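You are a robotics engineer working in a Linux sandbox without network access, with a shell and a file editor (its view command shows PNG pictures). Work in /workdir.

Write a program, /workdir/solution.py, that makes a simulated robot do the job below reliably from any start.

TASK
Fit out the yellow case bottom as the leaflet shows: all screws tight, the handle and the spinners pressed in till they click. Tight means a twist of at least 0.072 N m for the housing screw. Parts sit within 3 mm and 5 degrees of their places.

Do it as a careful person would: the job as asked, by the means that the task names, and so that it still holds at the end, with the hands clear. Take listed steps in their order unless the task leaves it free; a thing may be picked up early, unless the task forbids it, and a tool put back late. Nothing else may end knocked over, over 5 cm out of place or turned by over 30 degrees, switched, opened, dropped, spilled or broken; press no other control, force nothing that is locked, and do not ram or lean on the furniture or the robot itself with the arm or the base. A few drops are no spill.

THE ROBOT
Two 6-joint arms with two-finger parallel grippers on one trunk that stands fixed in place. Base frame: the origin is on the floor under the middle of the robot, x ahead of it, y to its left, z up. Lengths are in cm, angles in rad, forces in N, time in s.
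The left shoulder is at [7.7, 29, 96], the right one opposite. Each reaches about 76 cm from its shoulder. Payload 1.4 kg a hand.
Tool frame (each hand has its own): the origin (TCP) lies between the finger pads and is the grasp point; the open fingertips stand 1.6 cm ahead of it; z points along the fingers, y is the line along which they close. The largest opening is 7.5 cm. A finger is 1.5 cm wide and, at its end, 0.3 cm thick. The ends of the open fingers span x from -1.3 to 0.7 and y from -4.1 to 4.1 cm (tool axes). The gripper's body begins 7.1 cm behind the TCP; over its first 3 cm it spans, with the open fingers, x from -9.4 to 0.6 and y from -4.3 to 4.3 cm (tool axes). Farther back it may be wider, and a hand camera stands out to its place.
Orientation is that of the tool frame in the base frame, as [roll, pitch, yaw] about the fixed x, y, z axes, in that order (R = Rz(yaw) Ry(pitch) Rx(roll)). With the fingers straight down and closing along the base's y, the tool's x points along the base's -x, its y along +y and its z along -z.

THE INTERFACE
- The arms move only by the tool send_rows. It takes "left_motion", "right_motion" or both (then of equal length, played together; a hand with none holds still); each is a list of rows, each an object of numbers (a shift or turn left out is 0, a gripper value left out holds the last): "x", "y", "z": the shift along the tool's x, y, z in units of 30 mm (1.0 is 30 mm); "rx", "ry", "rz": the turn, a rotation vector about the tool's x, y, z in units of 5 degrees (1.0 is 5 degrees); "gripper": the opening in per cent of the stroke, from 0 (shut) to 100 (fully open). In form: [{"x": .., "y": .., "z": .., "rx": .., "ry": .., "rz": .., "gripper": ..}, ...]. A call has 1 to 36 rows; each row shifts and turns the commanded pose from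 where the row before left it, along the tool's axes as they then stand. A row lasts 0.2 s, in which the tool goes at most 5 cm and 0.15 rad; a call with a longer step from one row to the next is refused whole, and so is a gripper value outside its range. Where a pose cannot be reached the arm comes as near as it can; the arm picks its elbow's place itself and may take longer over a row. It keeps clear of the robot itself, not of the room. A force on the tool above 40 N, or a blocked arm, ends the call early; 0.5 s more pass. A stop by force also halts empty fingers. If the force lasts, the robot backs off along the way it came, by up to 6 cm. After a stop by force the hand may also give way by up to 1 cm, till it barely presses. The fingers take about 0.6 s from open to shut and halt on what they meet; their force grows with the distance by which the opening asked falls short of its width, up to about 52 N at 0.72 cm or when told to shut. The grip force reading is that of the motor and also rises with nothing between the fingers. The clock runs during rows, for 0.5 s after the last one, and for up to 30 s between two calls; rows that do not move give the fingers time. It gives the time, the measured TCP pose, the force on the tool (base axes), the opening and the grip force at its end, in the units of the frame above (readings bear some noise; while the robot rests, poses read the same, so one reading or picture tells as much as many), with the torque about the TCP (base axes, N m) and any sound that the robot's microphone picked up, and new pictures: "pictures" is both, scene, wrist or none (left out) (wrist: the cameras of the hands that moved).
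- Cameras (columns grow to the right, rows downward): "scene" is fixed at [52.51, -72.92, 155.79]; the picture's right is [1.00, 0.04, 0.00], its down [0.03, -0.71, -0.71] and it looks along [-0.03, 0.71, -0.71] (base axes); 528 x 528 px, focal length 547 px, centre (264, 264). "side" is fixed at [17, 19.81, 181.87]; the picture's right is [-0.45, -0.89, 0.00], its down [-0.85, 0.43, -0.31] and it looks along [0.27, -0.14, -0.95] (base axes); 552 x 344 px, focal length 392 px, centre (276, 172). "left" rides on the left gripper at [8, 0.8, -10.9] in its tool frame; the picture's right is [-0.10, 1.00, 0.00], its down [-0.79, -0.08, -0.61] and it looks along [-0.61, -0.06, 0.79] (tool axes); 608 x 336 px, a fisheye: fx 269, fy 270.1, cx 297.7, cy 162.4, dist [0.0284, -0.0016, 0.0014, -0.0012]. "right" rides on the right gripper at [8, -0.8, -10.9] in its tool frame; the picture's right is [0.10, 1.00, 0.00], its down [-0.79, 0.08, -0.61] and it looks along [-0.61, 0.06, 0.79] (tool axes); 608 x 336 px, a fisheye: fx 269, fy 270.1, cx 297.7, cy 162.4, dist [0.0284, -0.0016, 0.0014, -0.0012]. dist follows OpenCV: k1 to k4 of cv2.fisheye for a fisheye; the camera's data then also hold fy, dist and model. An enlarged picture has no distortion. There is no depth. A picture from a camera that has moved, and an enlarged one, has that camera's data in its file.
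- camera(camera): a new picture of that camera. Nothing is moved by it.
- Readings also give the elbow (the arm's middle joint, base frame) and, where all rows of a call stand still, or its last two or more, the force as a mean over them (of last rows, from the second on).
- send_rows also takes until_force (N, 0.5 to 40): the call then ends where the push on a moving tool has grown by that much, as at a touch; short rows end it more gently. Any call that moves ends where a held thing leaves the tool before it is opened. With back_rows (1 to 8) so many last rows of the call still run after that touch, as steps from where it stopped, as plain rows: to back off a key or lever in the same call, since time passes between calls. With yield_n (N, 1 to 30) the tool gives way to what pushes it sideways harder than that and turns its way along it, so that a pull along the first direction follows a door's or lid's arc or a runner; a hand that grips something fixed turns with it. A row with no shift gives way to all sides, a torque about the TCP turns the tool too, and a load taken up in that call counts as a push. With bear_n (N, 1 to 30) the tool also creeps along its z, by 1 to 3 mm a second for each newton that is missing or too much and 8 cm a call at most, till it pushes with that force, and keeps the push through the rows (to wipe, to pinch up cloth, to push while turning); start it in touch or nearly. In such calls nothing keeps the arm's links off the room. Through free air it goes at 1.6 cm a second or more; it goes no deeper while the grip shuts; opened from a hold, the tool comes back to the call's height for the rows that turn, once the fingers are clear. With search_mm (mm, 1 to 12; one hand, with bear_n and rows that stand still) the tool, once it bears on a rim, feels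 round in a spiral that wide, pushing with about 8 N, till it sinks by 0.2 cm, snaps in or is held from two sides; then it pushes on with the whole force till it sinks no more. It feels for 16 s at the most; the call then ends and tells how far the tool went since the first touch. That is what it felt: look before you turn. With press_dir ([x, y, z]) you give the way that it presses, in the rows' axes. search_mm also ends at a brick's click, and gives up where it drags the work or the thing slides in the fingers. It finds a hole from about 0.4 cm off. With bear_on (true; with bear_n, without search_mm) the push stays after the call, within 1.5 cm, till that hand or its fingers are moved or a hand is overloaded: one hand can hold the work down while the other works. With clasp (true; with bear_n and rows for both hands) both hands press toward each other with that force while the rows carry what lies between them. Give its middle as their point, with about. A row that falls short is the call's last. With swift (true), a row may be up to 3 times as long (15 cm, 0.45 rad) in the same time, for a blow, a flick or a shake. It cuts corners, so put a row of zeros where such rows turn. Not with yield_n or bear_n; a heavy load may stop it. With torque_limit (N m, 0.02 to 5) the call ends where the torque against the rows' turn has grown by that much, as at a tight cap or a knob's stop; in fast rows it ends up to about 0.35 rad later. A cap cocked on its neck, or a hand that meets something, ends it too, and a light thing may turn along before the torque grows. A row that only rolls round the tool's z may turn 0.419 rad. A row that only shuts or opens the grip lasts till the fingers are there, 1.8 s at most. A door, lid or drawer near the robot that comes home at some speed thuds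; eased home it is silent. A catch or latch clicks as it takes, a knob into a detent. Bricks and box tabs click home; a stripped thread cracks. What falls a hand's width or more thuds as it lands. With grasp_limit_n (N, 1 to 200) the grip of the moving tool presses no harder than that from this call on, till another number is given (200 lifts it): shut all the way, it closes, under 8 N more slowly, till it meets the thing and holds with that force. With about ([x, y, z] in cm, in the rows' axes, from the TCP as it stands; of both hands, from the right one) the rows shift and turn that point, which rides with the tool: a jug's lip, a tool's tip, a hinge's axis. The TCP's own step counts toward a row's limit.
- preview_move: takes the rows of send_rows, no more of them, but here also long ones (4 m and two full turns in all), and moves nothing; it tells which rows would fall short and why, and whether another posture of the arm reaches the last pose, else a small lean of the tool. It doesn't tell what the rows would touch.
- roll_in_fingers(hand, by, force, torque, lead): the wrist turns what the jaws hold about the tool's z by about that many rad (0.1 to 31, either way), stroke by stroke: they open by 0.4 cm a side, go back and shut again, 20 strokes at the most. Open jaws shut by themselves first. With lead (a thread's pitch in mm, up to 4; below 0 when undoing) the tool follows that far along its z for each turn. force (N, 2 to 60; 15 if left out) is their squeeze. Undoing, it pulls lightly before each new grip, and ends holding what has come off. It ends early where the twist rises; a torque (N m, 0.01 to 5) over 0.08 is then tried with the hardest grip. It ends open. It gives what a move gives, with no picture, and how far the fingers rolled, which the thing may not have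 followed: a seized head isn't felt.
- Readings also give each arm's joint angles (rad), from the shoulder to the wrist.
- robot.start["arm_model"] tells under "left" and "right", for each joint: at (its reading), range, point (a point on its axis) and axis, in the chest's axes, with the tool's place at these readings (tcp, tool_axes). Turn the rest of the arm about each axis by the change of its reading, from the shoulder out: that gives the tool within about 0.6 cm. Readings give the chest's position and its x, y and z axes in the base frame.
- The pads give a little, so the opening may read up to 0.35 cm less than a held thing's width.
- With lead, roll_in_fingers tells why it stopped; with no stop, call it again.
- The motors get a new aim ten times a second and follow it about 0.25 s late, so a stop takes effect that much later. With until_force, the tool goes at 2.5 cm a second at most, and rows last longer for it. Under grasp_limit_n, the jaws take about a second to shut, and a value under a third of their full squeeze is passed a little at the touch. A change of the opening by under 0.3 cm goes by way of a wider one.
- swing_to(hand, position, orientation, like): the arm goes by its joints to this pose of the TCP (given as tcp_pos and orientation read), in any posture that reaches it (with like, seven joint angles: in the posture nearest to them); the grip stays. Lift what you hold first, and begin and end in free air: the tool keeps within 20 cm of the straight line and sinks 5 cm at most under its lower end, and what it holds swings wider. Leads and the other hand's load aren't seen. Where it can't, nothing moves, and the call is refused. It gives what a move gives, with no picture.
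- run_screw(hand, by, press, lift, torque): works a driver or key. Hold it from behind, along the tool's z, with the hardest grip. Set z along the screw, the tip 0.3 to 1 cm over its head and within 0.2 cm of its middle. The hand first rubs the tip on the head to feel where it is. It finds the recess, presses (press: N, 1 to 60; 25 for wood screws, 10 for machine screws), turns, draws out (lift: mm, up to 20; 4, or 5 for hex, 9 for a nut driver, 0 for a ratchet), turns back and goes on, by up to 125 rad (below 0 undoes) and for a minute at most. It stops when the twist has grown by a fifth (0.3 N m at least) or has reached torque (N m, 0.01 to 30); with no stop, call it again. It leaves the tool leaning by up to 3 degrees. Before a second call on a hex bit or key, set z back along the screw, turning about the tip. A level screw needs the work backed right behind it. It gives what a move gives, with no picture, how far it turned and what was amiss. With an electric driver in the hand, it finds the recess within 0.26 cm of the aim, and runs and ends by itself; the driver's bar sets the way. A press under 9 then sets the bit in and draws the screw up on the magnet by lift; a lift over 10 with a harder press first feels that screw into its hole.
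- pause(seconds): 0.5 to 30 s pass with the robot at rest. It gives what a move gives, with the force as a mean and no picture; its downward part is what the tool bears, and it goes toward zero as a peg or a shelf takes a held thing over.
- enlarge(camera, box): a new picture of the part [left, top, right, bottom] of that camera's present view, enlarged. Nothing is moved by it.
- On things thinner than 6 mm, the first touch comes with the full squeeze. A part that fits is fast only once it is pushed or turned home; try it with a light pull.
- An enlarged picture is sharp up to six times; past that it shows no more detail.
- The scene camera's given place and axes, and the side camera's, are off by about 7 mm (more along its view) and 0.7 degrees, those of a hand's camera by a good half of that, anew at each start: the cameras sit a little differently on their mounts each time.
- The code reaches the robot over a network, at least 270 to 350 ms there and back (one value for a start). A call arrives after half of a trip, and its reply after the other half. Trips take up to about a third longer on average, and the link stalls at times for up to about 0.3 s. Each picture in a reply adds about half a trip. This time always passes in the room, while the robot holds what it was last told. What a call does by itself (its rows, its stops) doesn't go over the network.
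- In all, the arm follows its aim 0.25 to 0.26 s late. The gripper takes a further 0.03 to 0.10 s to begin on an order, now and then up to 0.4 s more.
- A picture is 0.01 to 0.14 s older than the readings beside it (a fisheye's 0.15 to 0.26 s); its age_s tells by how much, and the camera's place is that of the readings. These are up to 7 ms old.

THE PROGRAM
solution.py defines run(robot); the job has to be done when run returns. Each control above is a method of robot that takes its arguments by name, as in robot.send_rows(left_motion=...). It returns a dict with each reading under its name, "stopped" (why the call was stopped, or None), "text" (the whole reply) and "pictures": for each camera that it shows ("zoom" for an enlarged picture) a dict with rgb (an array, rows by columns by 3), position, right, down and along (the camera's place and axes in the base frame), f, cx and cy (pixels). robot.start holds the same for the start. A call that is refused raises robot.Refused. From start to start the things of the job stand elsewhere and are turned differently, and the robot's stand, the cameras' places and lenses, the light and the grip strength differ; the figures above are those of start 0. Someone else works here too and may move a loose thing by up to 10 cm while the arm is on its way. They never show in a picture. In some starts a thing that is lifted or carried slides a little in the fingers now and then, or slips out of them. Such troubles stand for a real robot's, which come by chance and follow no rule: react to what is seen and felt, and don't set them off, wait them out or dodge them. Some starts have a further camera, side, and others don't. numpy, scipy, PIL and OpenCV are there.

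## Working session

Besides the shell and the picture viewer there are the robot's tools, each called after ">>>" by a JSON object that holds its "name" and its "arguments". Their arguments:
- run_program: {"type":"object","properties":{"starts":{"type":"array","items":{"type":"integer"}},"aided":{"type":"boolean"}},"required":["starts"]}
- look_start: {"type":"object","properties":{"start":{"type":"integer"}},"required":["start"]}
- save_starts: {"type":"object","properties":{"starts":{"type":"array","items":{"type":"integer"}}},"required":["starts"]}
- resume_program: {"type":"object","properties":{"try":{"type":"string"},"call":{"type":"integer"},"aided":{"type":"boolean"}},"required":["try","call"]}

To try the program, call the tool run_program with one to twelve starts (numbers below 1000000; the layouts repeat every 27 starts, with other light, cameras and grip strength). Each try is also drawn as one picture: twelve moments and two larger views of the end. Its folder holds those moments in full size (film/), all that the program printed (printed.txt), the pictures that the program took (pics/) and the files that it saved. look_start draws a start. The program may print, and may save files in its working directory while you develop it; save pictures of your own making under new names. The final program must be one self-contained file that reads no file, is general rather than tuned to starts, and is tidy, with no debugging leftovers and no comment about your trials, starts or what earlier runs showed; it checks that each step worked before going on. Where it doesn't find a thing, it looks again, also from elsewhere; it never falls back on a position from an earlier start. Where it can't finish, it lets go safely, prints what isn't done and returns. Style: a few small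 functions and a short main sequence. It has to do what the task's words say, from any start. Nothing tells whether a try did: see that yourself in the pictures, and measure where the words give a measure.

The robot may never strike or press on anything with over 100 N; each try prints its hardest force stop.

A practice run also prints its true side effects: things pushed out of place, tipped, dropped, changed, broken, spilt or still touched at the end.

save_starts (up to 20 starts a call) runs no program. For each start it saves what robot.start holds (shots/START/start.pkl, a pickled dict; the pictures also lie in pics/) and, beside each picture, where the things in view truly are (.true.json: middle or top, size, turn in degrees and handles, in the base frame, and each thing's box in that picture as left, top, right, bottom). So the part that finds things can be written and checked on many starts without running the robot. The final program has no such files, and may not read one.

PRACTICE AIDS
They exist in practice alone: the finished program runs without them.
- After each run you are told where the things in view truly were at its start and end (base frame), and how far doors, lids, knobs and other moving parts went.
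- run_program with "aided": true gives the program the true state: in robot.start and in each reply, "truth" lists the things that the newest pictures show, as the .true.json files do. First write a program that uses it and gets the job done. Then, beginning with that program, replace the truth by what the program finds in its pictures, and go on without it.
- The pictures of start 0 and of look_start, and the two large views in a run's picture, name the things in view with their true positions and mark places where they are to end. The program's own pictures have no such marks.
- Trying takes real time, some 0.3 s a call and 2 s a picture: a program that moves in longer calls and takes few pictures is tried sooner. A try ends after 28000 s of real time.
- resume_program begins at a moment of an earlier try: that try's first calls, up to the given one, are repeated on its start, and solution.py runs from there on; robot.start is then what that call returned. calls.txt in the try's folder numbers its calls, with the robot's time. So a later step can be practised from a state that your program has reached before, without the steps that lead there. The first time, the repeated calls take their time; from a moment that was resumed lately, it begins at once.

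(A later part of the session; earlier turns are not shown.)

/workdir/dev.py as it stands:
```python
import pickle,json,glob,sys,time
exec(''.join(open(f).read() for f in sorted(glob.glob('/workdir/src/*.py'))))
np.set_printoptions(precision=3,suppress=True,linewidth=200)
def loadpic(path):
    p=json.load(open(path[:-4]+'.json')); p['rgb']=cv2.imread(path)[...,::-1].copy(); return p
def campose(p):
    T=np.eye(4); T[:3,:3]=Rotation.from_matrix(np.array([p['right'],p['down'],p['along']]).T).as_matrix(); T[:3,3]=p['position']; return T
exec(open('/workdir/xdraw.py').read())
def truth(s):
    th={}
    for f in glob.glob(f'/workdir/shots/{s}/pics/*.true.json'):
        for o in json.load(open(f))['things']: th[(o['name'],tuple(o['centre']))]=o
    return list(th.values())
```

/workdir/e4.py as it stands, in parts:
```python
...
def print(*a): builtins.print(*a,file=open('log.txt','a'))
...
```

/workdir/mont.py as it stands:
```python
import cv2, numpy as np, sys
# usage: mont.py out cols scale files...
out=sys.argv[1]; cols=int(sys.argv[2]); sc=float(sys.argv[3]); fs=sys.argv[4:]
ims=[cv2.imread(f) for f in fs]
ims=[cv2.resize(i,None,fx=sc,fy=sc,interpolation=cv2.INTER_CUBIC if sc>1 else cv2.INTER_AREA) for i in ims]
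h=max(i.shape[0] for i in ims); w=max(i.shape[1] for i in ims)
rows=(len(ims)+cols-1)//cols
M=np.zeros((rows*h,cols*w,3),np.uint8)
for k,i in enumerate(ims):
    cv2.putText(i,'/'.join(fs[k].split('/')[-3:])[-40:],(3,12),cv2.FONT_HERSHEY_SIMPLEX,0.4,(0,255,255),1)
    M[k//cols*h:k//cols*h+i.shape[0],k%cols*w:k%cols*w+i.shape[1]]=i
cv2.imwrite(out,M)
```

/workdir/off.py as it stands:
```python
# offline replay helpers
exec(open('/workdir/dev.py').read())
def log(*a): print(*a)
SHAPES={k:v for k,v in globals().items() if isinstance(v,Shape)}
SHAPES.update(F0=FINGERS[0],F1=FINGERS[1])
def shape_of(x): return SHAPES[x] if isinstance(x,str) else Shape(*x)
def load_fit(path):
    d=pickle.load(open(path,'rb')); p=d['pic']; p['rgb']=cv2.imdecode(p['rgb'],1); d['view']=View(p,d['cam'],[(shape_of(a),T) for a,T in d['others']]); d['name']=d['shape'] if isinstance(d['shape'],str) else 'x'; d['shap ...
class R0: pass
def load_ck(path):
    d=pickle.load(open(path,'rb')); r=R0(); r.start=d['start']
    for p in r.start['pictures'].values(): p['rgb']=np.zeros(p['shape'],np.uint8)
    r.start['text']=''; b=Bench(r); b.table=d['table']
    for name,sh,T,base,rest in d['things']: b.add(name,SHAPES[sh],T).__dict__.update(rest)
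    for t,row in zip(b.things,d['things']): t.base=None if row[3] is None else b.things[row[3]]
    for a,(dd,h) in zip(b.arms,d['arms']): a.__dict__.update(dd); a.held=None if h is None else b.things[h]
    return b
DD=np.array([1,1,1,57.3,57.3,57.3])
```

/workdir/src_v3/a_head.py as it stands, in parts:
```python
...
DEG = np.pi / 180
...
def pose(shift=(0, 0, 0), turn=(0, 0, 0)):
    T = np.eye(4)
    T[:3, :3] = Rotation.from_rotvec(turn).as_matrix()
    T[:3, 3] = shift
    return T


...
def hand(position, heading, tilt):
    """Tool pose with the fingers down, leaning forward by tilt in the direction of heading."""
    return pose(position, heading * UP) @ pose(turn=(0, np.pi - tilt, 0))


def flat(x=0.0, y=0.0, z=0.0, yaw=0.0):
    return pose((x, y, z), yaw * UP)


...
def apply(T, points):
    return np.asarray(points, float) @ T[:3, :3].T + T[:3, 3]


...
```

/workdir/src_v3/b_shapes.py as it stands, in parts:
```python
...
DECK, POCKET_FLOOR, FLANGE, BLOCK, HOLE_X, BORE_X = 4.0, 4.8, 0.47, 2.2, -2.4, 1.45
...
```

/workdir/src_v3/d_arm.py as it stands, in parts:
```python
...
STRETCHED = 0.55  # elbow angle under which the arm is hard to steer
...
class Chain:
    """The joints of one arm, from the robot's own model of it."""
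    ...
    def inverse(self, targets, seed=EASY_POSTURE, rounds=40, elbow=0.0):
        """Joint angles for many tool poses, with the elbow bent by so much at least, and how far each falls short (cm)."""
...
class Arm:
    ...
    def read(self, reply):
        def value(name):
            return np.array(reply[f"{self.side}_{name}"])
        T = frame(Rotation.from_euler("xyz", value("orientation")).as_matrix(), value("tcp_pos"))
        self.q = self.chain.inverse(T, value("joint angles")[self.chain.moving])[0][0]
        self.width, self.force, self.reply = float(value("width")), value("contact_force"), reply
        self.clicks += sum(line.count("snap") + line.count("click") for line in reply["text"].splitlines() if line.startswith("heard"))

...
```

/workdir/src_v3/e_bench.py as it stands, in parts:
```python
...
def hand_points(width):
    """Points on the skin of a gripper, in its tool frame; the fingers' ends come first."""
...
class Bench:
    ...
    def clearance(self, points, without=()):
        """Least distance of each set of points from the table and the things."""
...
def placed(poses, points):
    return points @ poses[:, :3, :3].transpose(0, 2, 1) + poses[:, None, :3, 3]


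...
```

View /workdir/start0/pics/000_scene.png

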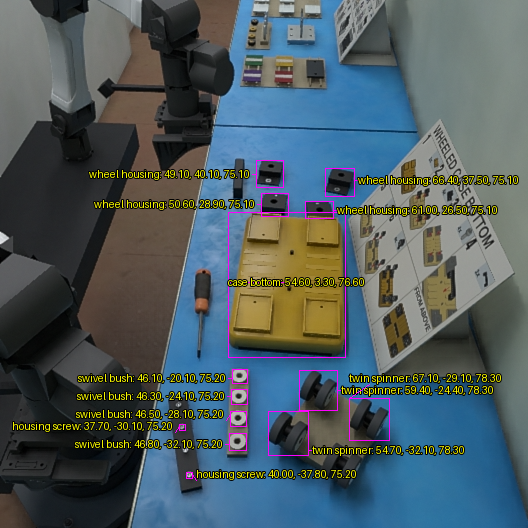

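```bash
cd /workdir; cat t40.py; timeout 300 python3 t40.py 2>&1 | tail -30; grep -h -A14 "SEATED bush" runs/033_start7/log.txt | cut -c1-200 | head -60
```

```text
exec(open('/workdir/off.py').read())
for s in (2,8,7):
    b=load_ck(f'runs/035_start{s}/ck_survey.pkl'); arm=b.left
    h=max(b.named('housing'),key=lambda h:h.T[0,3]); out=(h.T[:3,3]-arm.chain.points[0])*(1,1,0); hd=np.arctan2(out[1],out[0])
    print(s,h.T[:3,3],np.linalg.norm(out),np.linalg.norm((apply(h.T,(BORE_X,0,0))-arm.chain.points[0])[:2]),[o.T[:2,3] for o in b.named('housing')])
    for t in range(45,72,3):
        T=raised(flat(*apply(h.T,(BORE_X,0,BLOCK)),hd)@FINGERTIPS.tool(t*DEG),-.6)
        q,sh=arm.chain.inverse(np.array([T,raised(T,2)]))
        print('  ',t,q[:,2],sh,[round(float(b.clearance(placed(T[None],p),[h])[0]),2) for p in hand_points(.1)])
b=load_ck(glob.glob('runs/035_start16/ck_tighten*.pkl')[0]); s=[x for x in b.named('screw') if x.base.name=='housing'][0]
headings, hole = np.arange(60, -91, -5) * DEG, apply(s.base.T, (HOLE_X, 0, FLANGE))
print(hole,headings/DEG)
for arm in b.arms:
  for tilt in TILTS[8:]:
    poses=np.array([flat(*hole, heading) @ PINCH.tool(tilt) for heading in headings])
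    cl=b.clearance(placed(raised(poses, 0.3), hand_points(PINCH.opening)[0]), [s])
    c=strain(b,arm,poses,.5,PINCH.opening,[s])
    print(arm.side,round(tilt/DEG),' '.join('  x' if k<.25 else '  .' if x==np.inf else '%3d'%(x*10) for k,x in zip(cl,c)))
   57 [0.874 0.879] [0. 0.] [1.6, 0.35]
   60 [0.974 0.983] [0. 0.] [1.6, -0.3]
   63 [1.056 1.068] [0. 0.] [1.6, -1.18]
   66 [1.122 1.138] [0. 0.] [1.6, -2.06]
   69 [1.176 1.195] [0. 0.] [1.6, -2.92]
[60.36  -7.396 79.34 ] [ 60.  55.  50.  45.  40.  35.  30.  25.  20.  15.  10.   5.   0.  -5. -10. -15. -20. -25. -30. -35. -40. -45. -50. -55. -60. -65. -70. -75. -80. -85. -90.]
left 24   .   .   .   .   .   .   .   x   x   .   .   .   .   .   .   .   .   x   x   x   x   x   x   x   .   .   .   .   .   .   .
left 27   .   .   .   .   .   .   x   x   x   .   .   .   .   .   .   .   .   x   x   x   x   x   x   x   x   .   .   .   .   .   .
left 30   x   x   x   x   x   x   x   x   x   x   x   .   .   .   .   .   .   x   x   x   x   x   x   x   x   .   .   .   .   .   .
left 33   x   x   x   x   x   x   x   x   x   x   x   x   .   .   .   .   .   x   x   x   x   x   x   x   .   .   .   .   .   .   .
left 36   x   x   x   x   x   x   x   x   x   x   x   x   x   .   .   .   .   x   x   x   x   x   x   x   .   .   .   .   .   .   .
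left 39   x   x   x   x   x   x   x   x   x   x   x   x   x   .   .   .   .   x   x   x   x   x   x   x   .   .   .   .   .   .   .
left 42   x   x   x   x   x   x   x   x   x   x   x   x   x   .   .   .   .   x   x   x   x   x   x   .   .   .   .   .   .   .   .
left 45   x   x   x   x   x   x   x   x   x   x   x   x   x   .   .  23  18  17   x   x   x   x   x  23   .   .   .   .   .   .   .
left 48   x   x   x   x   x   x   x   x   x   x   x   x   x  26  20  18  17  16   x   x   x   x  16  17  19  28   .   .   .   .   .
left 51   x   x   x   x   x   x   x   x   x   x   x   x   x  22  20  20  18  17  17   x   x  17  17  18  19  20  28   .   .   .   .
left 54   x   x   x   x   x   x   x   x   x   x   x   x   x   .  27   .  21  19  19  19  19  20  20  20  22  23  26   .   .   .   .
left 57   x   x   x   x   x   x   x   x   x   x   x   x   x   x   .   .  39  39   .   .   .   .   .   .   .   .   .   .   .   .   .
right 24   .   .   .   .   .   .   .   x   x   .   .   .   .   .   .   .   .   x   x   x   x   x   x   x   .   .   .   .   .   .   .
right 27   .   .   .   .   .   .   x   x   x   .  17  20   .   .   .   .   .   x   x   x   x   x   x   x   x   .   .   .   .   .   .
right 30   x   x   x   x   x   x   x   x   x   x   x  10  11  13  16   .   .   x   x   x   x   x   x   x   x   .   .   .   .   .   .
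right 33   x   x   x   x   x   x   x   x   x   x   x   x  10  10  11  13  17   x   x   x   x   x   x   x   .   .   .   .   .   .   .
right 36   x   x   x   x   x   x   x   x   x   x   x   x   x  10  10  11  12   x   x   x   x   x   x   x   .   .   .   .   .   .   .
right 39   x   x   x   x   x   x   x   x   x   x   x   x   x  10  11  11  12   x   x   x   x   x   x   x   .   .   .   .   .   .   .
right 42   x   x   x   x   x   x   x   x   x   x   x   x   x  11  11  12  12   x   x   x   x   x   x   .   .   .   .   .   .   .   .
right 45   x   x   x   x   x   x   x   x   x   x   x   x   x  13  13  13  13  14   x   x   x   x   x   .   .   .   .   .   .   .   .
right 48   x   x   x   x   x   x   x   x   x   x   x   x   x  15  15  15  15  15   x   x   x   x   .   .   .   .   .   .   .   .   .
right 51   x   x   x   x   x   x   x   x   x   x   x   x   x  18  17  18  17  17  17   x   x   .   .   .   .   .   .   .   .   .   .
right 54   x   x   x   x   x   x   x   x   x   x   x   x   x   .  26   .  20  20  20  21  25   .   .   .   .   .   .   .   .   .   .
right 57   x   x   x   x   x   x   x   x   x   x   x   x   x   x   .   .  38  39   .   .   .   .   .   .   .   .   .   .   .   .   .
  SEATED bush over seat -0.26 clicks 0
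   TEXT 2197.3 ['stops so far: 2, the hardest at 40 N']
   TEXT 2199.5 ['stops so far: 2, the hardest at 40 N']
    lift [ 0.06  0.05 -0.06 -0.03 -0.17 -0.06] F [ 0.3 -0.3 -0.6] w 4.08
   TRUTH case bottom [56.7, 4.0, 76.6] -95.0 0 [74.0, 79.2]
   TRUTH swivel bush [63.9, 16.7, 80.6] -51.0 0 [79.8, 81.4]
   TEXT 2201.8 ['stops so far: 2, the hardest at 40 N']
   TEXT 2204.8 ['stops so far: 2, the hardest at 40 N']
    glide [-0.18  0.22 -0.3   0.03  0.49 -0.03] q2 1.28 F [ 0.   0.  -0.2]
   TEXT 2207.9 ['stops so far: 2, the hardest at 40 N']
    glide [ 0.03  0.03  0.19  0.11 -0.06  0.3 ] q2 1.27 F [ 1.3 -0.2  1.4]
   TEXT 2209.3 ['stops so far: 2, the hardest at 40 N']
    lower: left 1.69 -> 0.91 F [-0.7 -1.   0.5]
   TEXT 2210.7 ['stops so far: 2, the hardest at 40 N']
    lower: left 0.91 -> 0.43 F [-4.2  0.8  1.9]
--
  SEATED bush over seat -0.19 clicks 0
   TEXT 2355.5 ['stops so far: 2, the hardest at 40 N']
   TEXT 2357.8 ['stops so far: 2, the hardest at 40 N']
    lift [ 0.11 -0.05  0.11 -0.09 -0.22 -0.02] F [-1.4  0.6  0.4] w 4.06
   TRUTH case bottom [56.7, 4.0, 76.6] -95.0 0 [74.0, 79.2]
   TRUTH swivel bush [51.6, 17.8, 80.6] -25.0 0 [79.8, 81.4]
   TEXT 2360.0 ['stops so far: 2, the hardest at 40 N']
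   TEXT 2363.2 ['stops so far: 2, the hardest at 40 N']
    glide [-0.17  0.01 -0.1   0.02  0.12  0.07] q2 1.55 F [0.5 0.  0.5]
   TEXT 2364.6 ['stops so far: 2, the hardest at 40 N']
    lower: left 1.40 -> 0.48 F [-2.3  1.  -0.3]
   TEXT 2366.1 ['stops so far: 2, the hardest at 40 N']
    lower: left 0.48 -> 0.39 F [-0.8 -1.   1.6]
   TEXT 2367.5 ['stops so far: 2, the hardest at 40 N']
    lower: left 0.39 -> 0.35 F [-2.5  1.   3. ]
--
  SEATED bush over seat -0.15 clicks 0
   TEXT 2444.3 ['stops so far: 2, the hardest at 40 N']
   TEXT 2446.7 ['stops so far: 2, the hardest at 40 N']
    lift [-0.11  0.02 -0.1   0.06 -0.1   0.06] F [-3.6 -1.5 -0.1] w 4.04
   TRUTH case bottom [56.7, 4.0, 76.6] -95.0 0 [74.0, 79.2]
   TRUTH swivel bush [61.8, -9.7, 80.6] -48.0 0 [79.8, 81.4]
   TEXT 2448.9 ['stops so far: 2, the hardest at 40 N']
   TEXT 2451.9 ['stops so far: 2, the hardest at 40 N']
    glide [ 0.07  0.07  0.2   0.06 -0.28 -0.31] q2 0.85 F [ 0.9 -0.1  0.1]
   TEXT 2453.4 ['stops so far: 2, the hardest at 40 N']
    lower: left 1.70 -> 1.12 F [-0.6 -1.3  0.6]
   TEXT 2454.8 ['stops so far: 2, the hardest at 40 N']
    lower: left 1.12 -> 0.36 F [-2.3 -0.5  1.1]
   TEXT 2456.2 ['stops so far: 2, the hardest at 40 N']
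    lower: left 0.36 -> 0.37 F [-3.3 -1.   2.2]
```

```bash
cd /workdir; grep -h "STOPPED\|TEXT" runs/033_start*/log.txt runs/035_start*/log.txt | sed 's/[0-9.]\+/N/g' | cut -c1-220 | sort | uniq -c | sort -rn | head -30; grep -h -B12 -A3 "isn't between" runs/035_start*/log.txt | cut -c1-200 | head -70
```

```text
    785    TEXT N ['stops so far: N, the hardest at N N']
    511    TEXT N ['stops so far: N']
      7    STOPPED N stopped in row N (right hand): the held thing left the tool; the commanded pose is now the measured one
      4    TEXT N ['heard: snap', 'stops so far: N, the hardest at N N']
      4    STOPPED N stopped in row N (right hand): the arm was blocked (hand on something outside); the commanded pose is now the measured one
      4    STOPPED N stopped in row N (left hand): the held thing left the tool; the commanded pose is now the measured one
      3    STOPPED N stopped in row N (left hand): the force on the tool passed its limit at N N (the readings are from after the stop); the commanded pose is now the measured one
      2    TEXT N ['heard: thud']
      1    TEXT N ['heard: snap']
      1    STOPPED N stopped in row N (left hand): the arm was blocked (hand on something outside); the commanded pose is now the measured one
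   fit042 x t=422 m=0.59 d [-0.    0.07  0.08 -0.02 -0.09  0.2 ] sd [0.02 0.01 0.01] 1.0s
   fit043 BUSH t=422 m=0.49 d [-0.02  0.01  0.04 -0.07 -0.17 -0.06] sd [0.08 0.03 0.05] 0.8s
    glide [ 0.05  0.09  0.11 -0.07  0.19 -0.19] q2 2.14 F [ 0.1 -0.1  0. ]
    glide [-0.46  0.04 -0.09  0.04  0.34 -0.21] q2 2.16 F [-0.5 -0.2 -0.7]
    glide [ 0.06 -0.   -0.27  0.03  0.28 -0.07] q2 2.14 F [ 0.5 -0.5  0.2]
    glide [ 0.02 -0.01  0.19  0.04 -0.07  0.09] q2 2.15 F [-0.1  0.3  0.4]
    lower: left 1.09 -> 0.48 F [-0.5  1.   1. ]
    lower: left 0.48 -> 0.41 F [-1.2  0.   1.3]
    lower: left 0.41 -> 0.39 F [-0.9  0.4  2.5]
    lower: left 0.39 -> 0.35 F [-2.4  0.3  5.8]
   at part [0.3  0.05 0.35 0.2  0.62 0.19]
   closed 0.8 [0.48 0.15 0.62 0.34 0.12 0.3 ] 27.0
TROUBLE the bush isn't between the fingers
DROP 6 spinner
   fit044 x t=450 m=0.77 d [ 0.02  0.1  -0.06 -0.39  0.32 -0.09] sd [0.02 0.01 0.01] 0.3s
   fit045 SPINNER t=450 m=0.72 d [ 0.    0.01 -0.02  0.2   0.19 -0.06] sd [0.02 0.02 0.02] 0.2s
--
   fit022 x t=255 m=0.70 d [ 0.11  0.07  0.03 -0.38 -0.39 -0.34] sd [0.02 0.01 0.01] 4.7s
   fit023 BUSH t=255 m=0.69 d [-0.03 -0.    0.03 -0.01  0.05 -0.11] sd [0.06 0.01 0.05] 0.7s
    glide [-0.28  0.03 -0.13  0.01  0.37 -0.12] q2 2.16 F [ 0.3  0.7 -0.1]
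   fit024 x t=262 m=0.60 d [-0.02  0.05 -0.03 -0.1  -0.05  0.11] sd [0.02 0.01 0.01] 2.2s
   fit025 BUSH t=262 m=0.42 d [-0.01 -0.    0.02  0.01  0.13 -0.09] sd [0.07 0.01 0.05] 1.3s
    glide [ 0.01  0.04 -0.13 -0.08  0.11  0.09] q2 2.14 F [-0.5  0.3 -0.2]
    lower: left 0.77 -> 0.42 F [0.4 0.2 0.5]
    lower: left 0.42 -> 0.37 F [-0.8  0.6  2. ]
    lower: left 0.37 -> 0.32 F [-2.   0.2  5.8]
    lower: left 0.32 -> 0.31 F [-2.2 -1.3  5.3]
   at part [0.41 0.13 0.31 0.1  0.46 0.21]
   closed 0.71 [ 0.6   0.17  0.5   0.41 -0.05  0.04] 28.1
TROUBLE the bush isn't between the fingers
DROP 2 spinner
   fit026 x t=282 m=0.78 d [-0.06 -0.01 -0.12 -0.48  0.32 -0.21] sd [0.01 0.01 0.01] 1.4s
   fit027 SPINNER t=282 m=0.69 d [ 0.01 -0.   -0.02  0.04  0.21 -0.11] sd [0.02 0.03 0.03] 0.6s
```

```bash
cd /workdir; grep -l "isn't between" runs/035_start*/log.txt; for f in $(grep -l "isn't between" runs/035_start*/log.txt); do grep -B24 "isn't between" $f | grep "fit0\|DROP" | cut -c1-150; done; timeout 300 python3 t40.py 2>&1 | head -32
```

```text
runs/035_start1/log.txt
runs/035_start10/log.txt
   fit039 SCREW t=392 m=0.50 d [-0.02  0.01 -0.08  0.75  4.94  0.97] sd [0.09 0.01 0.04] 1.1s
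DROP 5 bush
   fit040 x t=416 m=0.70 d [ 0.06 -0.22 -0.25 -0.42 -0.21 -0.72] sd [0.02 0.01 0.02] 1.3s
   fit041 BUSH t=416 m=0.71 d [-0.04 -0.    0.06  0.07 -0.21  0.03] sd [0.06 0.02 0.05] 0.1s
   fit042 x t=422 m=0.59 d [-0.    0.07  0.08 -0.02 -0.09  0.2 ] sd [0.02 0.01 0.01] 1.0s
   fit043 BUSH t=422 m=0.49 d [-0.02  0.01  0.04 -0.07 -0.17 -0.06] sd [0.08 0.03 0.05] 0.8s
   fit020 SCREW t=237 m=0.38 d [-0.06  0.03 -0.01  4.17  3.39  0.97] sd [0.07 0.01 0.05] 3.1s
   fit021 SCREW t=237 m=0.37 d [ 0.03  0.05  0.01  3.47  1.79 -0.08] sd [0.08 0.01 0.05] 1.5s
DROP 1 bush
   fit022 x t=255 m=0.70 d [ 0.11  0.07  0.03 -0.38 -0.39 -0.34] sd [0.02 0.01 0.01] 4.7s
   fit023 BUSH t=255 m=0.69 d [-0.03 -0.    0.03 -0.01  0.05 -0.11] sd [0.06 0.01 0.05] 0.7s
   fit024 x t=262 m=0.60 d [-0.02  0.05 -0.03 -0.1  -0.05  0.11] sd [0.02 0.01 0.01] 2.2s
   fit025 BUSH t=262 m=0.42 d [-0.01 -0.    0.02  0.01  0.13 -0.09] sd [0.07 0.01 0.05] 1.3s
2 [77.573 33.705 73.787] 71.6571264111727 72.4562174407206 [array([52.381, 27.591]), array([65.584, 29.19 ]), array([53.866, 38.515]), array([77.573, 33.705])]
   45 [0.512 0.469] [4.085 4.236] [1.6, 2.42]
   48 [0.559 0.513] [2.96  3.085] [1.6, 1.99]
   51 [0.207 0.575] [2.53  1.971] [1.6, 1.79]
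   54 [0. 0.] [1.177 1.156] [1.6, 1.1]
   57 [0.227 0.24 ] [0.093 0.047] [1.6, 0.35]
   60 [0.581 0.602] [0. 0.] [1.6, -0.3]
   63 [0.729 0.751] [0. 0.] [1.6, -1.18]
   66 [0.83  0.855] [0. 0.] [1.6, -2.06]
   69 [0.906 0.934] [0. 0.] [1.6, -2.92]
8 [77.547 27.141 74.116] 71.6120276361222 71.05921797669122 [array([47.744, 23.179]), array([59.315, 28.419]), array([49.357, 35.182]), array([77.547, 27.141])]
   45 [0.54  0.493] [2.736 2.897] [1.6, 1.68]
   48 [0.597 0.544] [1.622 1.748] [1.6, 0.96]
   51 [0. 0.] [0.65  0.678] [1.6, 0.17]
   54 [0.472 0.474] [0. 0.] [1.6, -0.72]
   57 [0.688 0.696] [0. 0.] [1.6, -0.59]
   60 [0.821 0.832] [0. 0.] [1.6, -0.3]
   63 [0.919 0.935] [0. 0.] [1.6, -1.18]
   66 [0.997 1.015] [0. 0.] [1.6, -2.06]
   69 [1.058 1.08 ] [0. 0.] [1.6, -2.92]
7 [76.267 36.819 74.284] 70.56754230481118 69.77778596386442 [array([53.048, 30.501]), array([63.112, 33.235]), array([50.993, 41.499]), array([76.267, 36.819])]
   45 [0.594 0.542] [1.499 1.652] [1.6, 1.72]
   48 [0.187 0.037] [0.588 0.513] [1.6, 1.08]
   51 [0.546 0.537] [0. 0.] [1.6, 0.67]
   54 [0.743 0.743] [0. 0.] [1.6, 0.66]
   57 [0.874 0.879] [0. 0.] [1.6, 0.35]
   60 [0.974 0.983] [0. 0.] [1.6, -0.3]
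   63 [1.056 1.068] [0. 0.] [1.6, -1.18]
   66 [1.122 1.138] [0. 0.] [1.6, -2.06]
   69 [1.176 1.195] [0. 0.] [1.6, -2.92]
[60.36  -7.396 79.34 ] [ 60.  55.  50.  45.  40.  35.  30.  25.  20.  15.  10.   5.   0.  -5. -10. -15. -20. -25. -30. -35. -40. -45. -50. -55. -60. -65. -70. -75. -80. -85. -90.]
left 24   .   .   .   .   .   .   .   x   x   .   .   .   .   .   .   .   .   x   x   x   x   x   x   x   .   .   .   .   .   .   .
```

```bash
cd /workdir; python3 mont.py pics/m.png 2 1 runs/035_start1/fit041.jpg runs/035_start1/fit043.jpg runs/035_start10/fit023.jpg runs/035_start10/fit025.jpg; grep -n "^DROP 5 bush" -A8 runs/035_start1/log.txt | cut -c1-150; grep -h "at part" -B1 -A1 runs/035_start*/log.txt | grep -B2 "closed 2.[3-7]" | cut -c1-120 | head -60
```

```text
115:DROP 5 bush
116-   fit040 x t=416 m=0.70 d [ 0.06 -0.22 -0.25 -0.42 -0.21 -0.72] sd [0.02 0.01 0.02] 1.3s
117-   fit041 BUSH t=416 m=0.71 d [-0.04 -0.    0.06  0.07 -0.21  0.03] sd [0.06 0.02 0.05] 0.1s
118-    glide [ 0.05  0.09 -0.25  0.03  0.15 -0.05] q2 2.16 F [ 0.7 -0.1 -0.1]
119-   fit042 x t=422 m=0.59 d [-0.    0.07  0.08 -0.02 -0.09  0.2 ] sd [0.02 0.01 0.01] 1.0s
120-   fit043 BUSH t=422 m=0.49 d [-0.02  0.01  0.04 -0.07 -0.17 -0.06] sd [0.08 0.03 0.05] 0.8s
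121-    glide [ 0.05  0.09  0.11 -0.07  0.19 -0.19] q2 2.14 F [ 0.1 -0.1  0. ]
122-    glide [-0.46  0.04 -0.09  0.04  0.34 -0.21] q2 2.16 F [-0.5 -0.2 -0.7]
123-    glide [ 0.06 -0.   -0.27  0.03  0.28 -0.07] q2 2.14 F [ 0.5 -0.5  0.2]
    lower: left 0.10 -> 0.08 F [-0.4 -0.1  0.2]
   at part [ 0.24  0.09  0.08 -0.04  0.61 -0.08]
   closed 2.37 [ 0.08  0.18  0.1  -0.17  0.93  0.12] 36.7
--
    lower: left 0.20 -> -0.07 F [-0.1  0.   0.2]
   at part [ 0.03  0.05 -0.07 -0.24  1.52 -0.21]
   closed 2.3 [ 0.07  0.06 -0.1  -0.19  1.28 -0.23] 52.0
--
    lower: left 0.25 -> 0.09 F [-0.3  0.5  1.5]
   at part [ 0.12 -0.06  0.09  0.19  1.08 -0.08]
   closed 2.42 [ 0.12 -0.1   0.14  0.24  1.08 -0.16] 34.9
--
    lower: left 0.16 -> -0.10 F [-0.8 -0.1  0.1]
   at part [ 0.05 -0.05 -0.1   0.39  1.6  -0.02]
   closed 2.32 [ 0.04  0.   -0.08  0.37  1.51 -0.02] 45.5
--
    lower: left 0.31 -> 0.04 F [-0.3  0.4 -0.3]
   at part [-0.05 -0.12  0.04 -0.43  1.34  0.05]
   closed 2.36 [-0.03 -0.11  0.09 -0.31  1.34 -0.12] 34.0
--
    lower: left 0.39 -> 0.32 F [-3.3 -2.1  6.3]
   at part [ 0.3  -0.05  0.32 -0.03  0.99 -0.28]
   closed 2.35 [ 0.36 -0.1   0.42 -0.06  0.7  -0.37] 33.9
--
    lower: left 0.15 -> 0.10 F [0.7 1.3 0. ]
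   at part [ 0.07 -0.04  0.1   0.32  1.26 -0.1 ]
   closed 2.34 [ 0.02  0.01  0.12  0.39  1.39 -0.  ] 44.9
--
    lower: left 0.17 -> 0.12 F [-1.5  0.6  2.5]
   at part [ 0.41  0.19  0.12  0.01  0.4  -0.  ]
   closed 2.4 [ 0.45  0.22  0.21 -0.03  0.39  0.08] 34.1
--
    lower: left 0.19 -> 0.05 F [-1.   0.1  1.5]
   at part [ 0.1  -0.08  0.05  0.13  1.19 -0.12]
   closed 2.45 [-0.01 -0.1  -0.1   0.22  1.5  -0.14] 33.7
--
    lower: left 0.12 -> -0.12 F [-2.9  0.8 -0.5]
   at part [-0.09  0.14 -0.12  0.    1.91  0.28]
   closed 2.33 [-0.07  0.15 -0.1  -0.04  1.82  0.16] 44.7
--
    lower: left 0.30 -> 0.29 F [-0.4 -0.2  4.7]
   at part [ 0.32 -0.14  0.29 -0.05  0.46 -0.24]
   closed 2.34 [ 0.32 -0.06  0.36 -0.06  0.46 -0.24] 33.9
--
    lower: left 0.14 -> 0.06 F [ 0.1 -0.6  2.1]
   at part [0.12 0.18 0.06 0.45 0.73 0.43]
   closed 2.36 [0.15 0.18 0.13 0.45 0.73 0.49] 34.3
--
    lower: left 0.82 -> 0.09 F [-2.1  0.3 -0.3]
   at part [ 0.08 -0.    0.09 -0.1   1.4   0.25]
   closed 2.31 [ 0.1  -0.01  0.13 -0.15  1.37  0.25] 46.0
--
    lower: left 0.32 -> 0.30 F [-1.6 -0.2  4. ]
   at part [ 0.43  0.14  0.3  -0.02  0.65  0.2 ]
   closed 2.37 [ 0.47  0.24  0.21 -0.1   0.62  0.2 ] 36.9
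--
    lower: left 0.14 -> 0.12 F [-1.4 -0.3  1.8]
   at part [ 0.02  0.04  0.12 -0.07  1.16  0.18]
   closed 2.37 [-0.04 -0.1   0.1  -0.09  1.45  0.13] 36.1
--
```

View /workdir/pics/m.png

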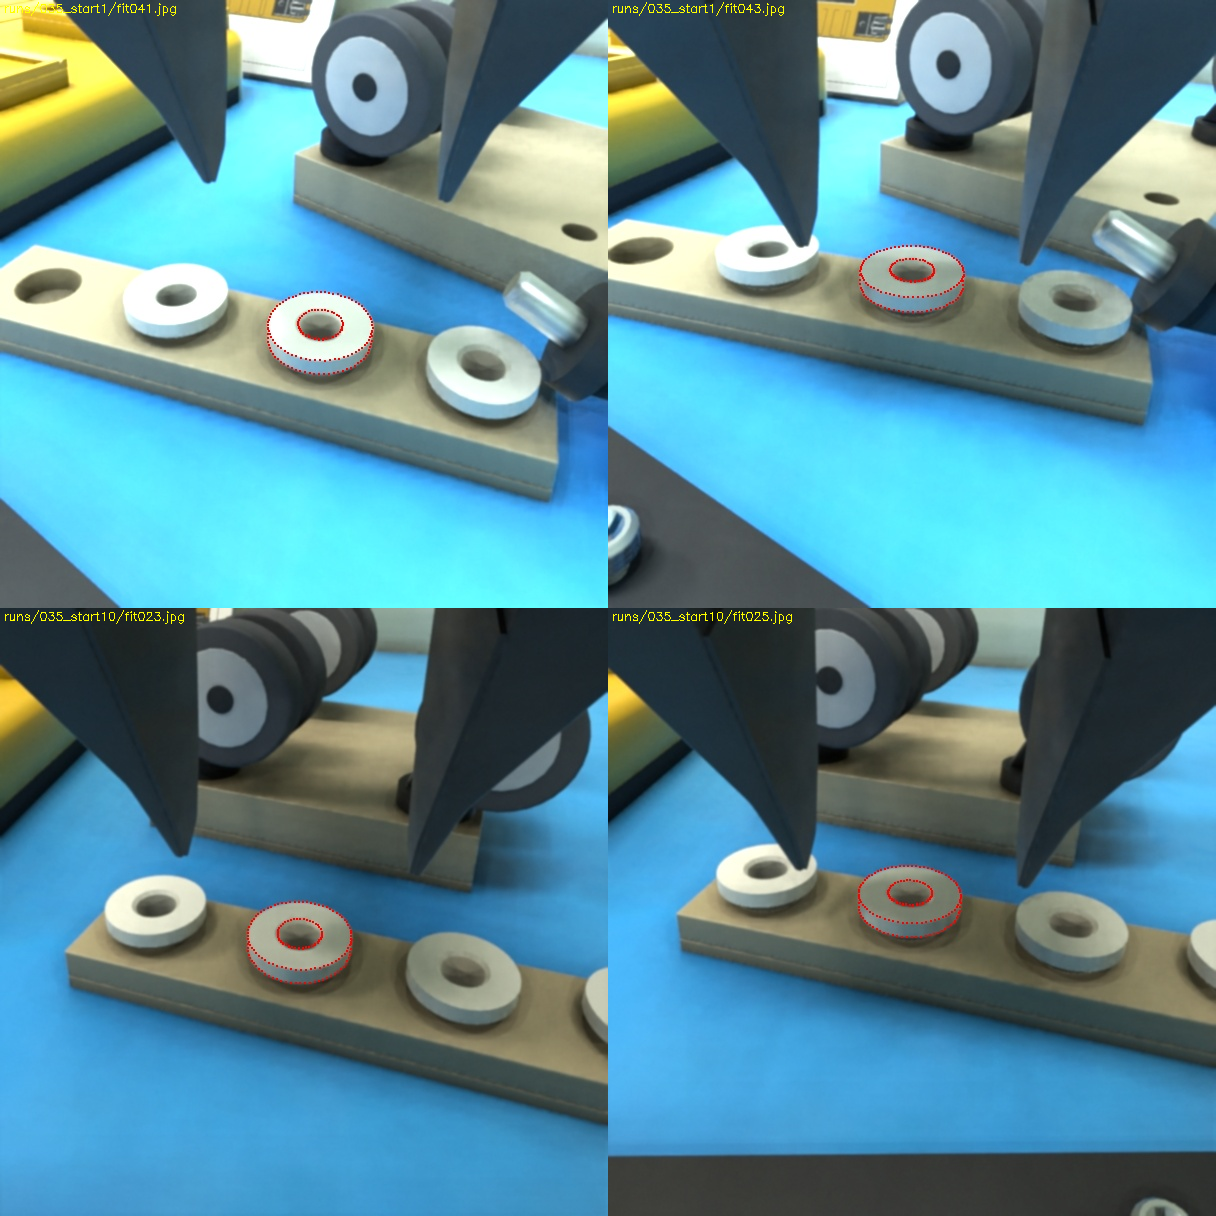

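```bash
cd /workdir; cat > t44.py <<'EOF'
exec(open('/workdir/off.py').read())
for s in range(17):
    st=pickle.load(open(f'shots/{s}/start.pkl','rb')); ch=Chain(st,'left')
    hs=[o for o in truth(s) if 'housing' in o['name'] and 'screw' not in o['name']]
    o=max(hs,key=lambda o:np.linalg.norm(np.array(o['centre'][:2])-ch.points[0][:2]))
    T=flat(*o['centre'][:2],74,o['yaw']*DEG); print(s,len(hs),o['centre'],o['yaw'],'d %.1f bore %.1f'%(np.linalg.norm((T[:3,3]-ch.points[0])[:2]),np.linalg.norm((apply(T,(BORE_X,0,0))-ch.points[0])[:2])),ch.points[0])
print(ch.limits)
b=load_ck('runs/035_start2/ck_survey.pkl'); b.things=[]; b.table=74; arm=b.left
for roll in (0,45,60,90,-90):
  for t in range(48,70,3):
    ds=np.arange(62,80,.1); 
    P=np.array([hand((arm.chain.points[0][0]+d,arm.chain.points[0][1],75.7),0,t*DEG)@pose(turn=(0,0,roll*DEG))@pose((-.6*(roll==0),0,-1.6)) for d in ds])
    q,sh=arm.chain.inverse(P,elbow=STRETCHED); k=np.flatnonzero(sh<.02)
    if len(k): print(roll,t,'%.1f'%ds[k[-1]],'body %.2f'%b.clearance(placed(P[:1],hand_points(.1)[1]))[0],q[k[-1]])
EOF
python3 t44.py
```

```text
0 4 [66.4, 37.5, 75.1] 74.0 d 60.8 bore 61.4 [ 6.022 29.998 91.9  ]
1 4 [71.5, 34.3, 75.1] 77.0 d 65.6 bore 66.0 [ 6.032 29.978 91.92 ]
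2 4 [75.4, 35.3, 75.1] 61.0 d 69.6 bore 70.4 [ 6.012 29.998 91.9  ]
3 4 [74.8, 30.0, 75.1] 100.0 d 68.8 bore 68.5 [ 6.022 30.008 91.92 ]
4 4 [68.6, 37.4, 75.1] 113.0 d 63.0 bore 62.6 [ 6.012 30.008 91.91 ]
5 4 [72.3, 29.7, 75.1] 96.0 d 66.3 bore 66.2 [ 6.002 29.978 91.91 ]
6 4 [63.0, 27.0, 75.1] -90.0 d 57.1 bore 57.2 [ 6.022 29.998 91.9  ]
7 4 [76.6, 33.6, 75.1] 126.0 d 70.7 bore 69.9 [ 6.03 30.   91.92]
8 4 [76.2, 28.8, 75.1] 114.0 d 70.2 bore 69.6 [ 5.992 30.008 91.91 ]
9 4 [62.1, 15.2, 75.1] -120.0 d 58.0 bore 57.6 [ 6.022 29.978 91.91 ]
10 4 [75.0, 29.4, 75.1] 111.0 d 69.0 bore 68.5 [ 6.022 29.998 91.92 ]
11 4 [67.1, 37.0, 75.1] 80.0 d 61.5 bore 61.9 [ 5.99 30.   91.93]
12 4 [70.9, 39.1, 75.1] 115.0 d 65.5 bore 65.1 [ 6.012 30.018 91.91 ]
13 4 [68.3, 37.8, 75.1] 92.0 d 62.8 bore 62.9 [ 6.012 29.998 91.9  ]
14 4 [68.5, 41.7, 75.1] 70.0 d 63.6 bore 64.3 [ 6.   30.01 91.92]
15 4 [68.6, 41.1, 75.1] 115.0 d 63.5 bore 63.2 [ 6.032 30.008 91.91 ]
16 4 [69.1, 41.2, 75.1] 54.0 d 64.1 bore 65.1 [ 6.002 30.008 91.9  ]
[[-2.583 -1.536  0.035 -1.536  0.035 -2.059]
 [ 3.019  2.059  3.054  1.536  3.107  2.059]]
0 48 68.7 body 3.15 [-0.     1.407  0.552  0.345  1.571 -0.   ]
0 51 69.8 body 2.41 [-0.     1.425  0.55   0.276  1.571 -0.   ]
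0 54 70.8 body 1.58 [-0.     1.443  0.55   0.206  1.571 -0.   ]
0 57 71.7 body 0.69 [-0.     1.457  0.559  0.131  1.571 -0.   ]
0 60 72.6 body -0.20 [-0.     1.48   0.552  0.062  1.571 -0.   ]
0 63 73.4 body -1.08 [-0.     1.501  0.551 -0.01   1.571 -0.   ]
0 66 74.1 body -1.96 [-0.     1.522  0.554 -0.085  1.571 -0.   ]
0 69 74.7 body -2.82 [-0.     1.541  0.559 -0.163  1.571 -0.   ]
45 48 69.9 body 3.42 [ 0.053  1.436  0.55   0.318  1.61  -0.75 ]
45 51 70.8 body 2.84 [ 0.053  1.447  0.563  0.242  1.612 -0.752]
45 54 71.7 body 2.11 [ 0.053  1.466  0.564  0.17   1.614 -0.754]
45 57 72.6 body 1.38 [ 0.052  1.492  0.55   0.105  1.615 -0.757]
45 60 73.3 body 0.65 [ 0.052  1.508  0.56   0.027  1.616 -0.759]
45 63 74.0 body -0.15 [ 0.052  1.534  0.552 -0.043  1.618 -0.762]
45 66 74.6 body -1.00 [ 0.052  1.557  0.55  -0.117  1.619 -0.764]
45 69 75.0 body -1.84 [ 0.052  1.572  0.568 -0.202  1.62  -0.767]
60 48 70.4 body 3.33 [ 0.065  1.445  0.558  0.302  1.619 -1.003]
60 51 71.3 body 2.91 [ 0.065  1.461  0.564  0.228  1.621 -1.006]
60 54 72.2 body 2.48 [ 0.064  1.486  0.552  0.162  1.623 -1.009]
60 57 73.0 body 2.05 [ 0.064  1.507  0.55   0.09   1.625 -1.012]
60 60 73.6 body 1.62 [ 0.064  1.52   0.568  0.007  1.627 -1.015]
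60 63 74.3 body 1.18 [ 0.064  1.551  0.55  -0.058  1.628 -1.018]
60 66 74.8 body 0.61 [ 0.064  1.574  0.55  -0.133  1.63  -1.021]
60 69 75.2 body -0.08 [ 0.064  1.596  0.554 -0.212  1.631 -1.024]
90 48 71.8 body 3.11 [ 0.075  1.481  0.55   0.274  1.627 -1.52 ]
90 51 72.6 body 2.67 [ 0.075  1.501  0.55   0.202  1.629 -1.523]
90 54 73.3 body 2.23 [ 0.075  1.521  0.552  0.128  1.632 -1.527]
90 57 73.9 body 1.79 [ 0.075  1.539  0.56   0.049  1.634 -1.53 ]
90 60 74.5 body 1.35 [ 0.074  1.566  0.55  -0.021  1.636 -1.533]
90 63 74.9 body 0.91 [ 0.075  1.585  0.56  -0.102  1.638 -1.537]
90 66 75.3 body 0.48 [ 0.075  1.614  0.55  -0.173  1.639 -1.54 ]
90 69 75.5 body 0.04 [ 0.075  1.633  0.561 -0.256  1.641 -1.544]
-90 48 71.8 body 3.11 [-0.076  1.481  0.55   0.274  1.515  1.52 ]
-90 51 72.6 body 2.67 [-0.076  1.501  0.55   0.202  1.513  1.523]
-90 54 73.3 body 2.23 [-0.075  1.521  0.552  0.127  1.51   1.527]
-90 57 73.9 body 1.79 [-0.075  1.539  0.561  0.049  1.508  1.53 ]
-90 60 74.5 body 1.35 [-0.075  1.566  0.55  -0.021  1.506  1.533]
-90 63 74.9 body 0.91 [-0.075  1.585  0.56  -0.102  1.504  1.537]
-90 66 75.3 body 0.48 [-0.075  1.614  0.55  -0.173  1.502  1.54 ]
-90 69 75.5 body 0.04 [-0.076  1.633  0.562 -0.257  1.501  1.544]
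```

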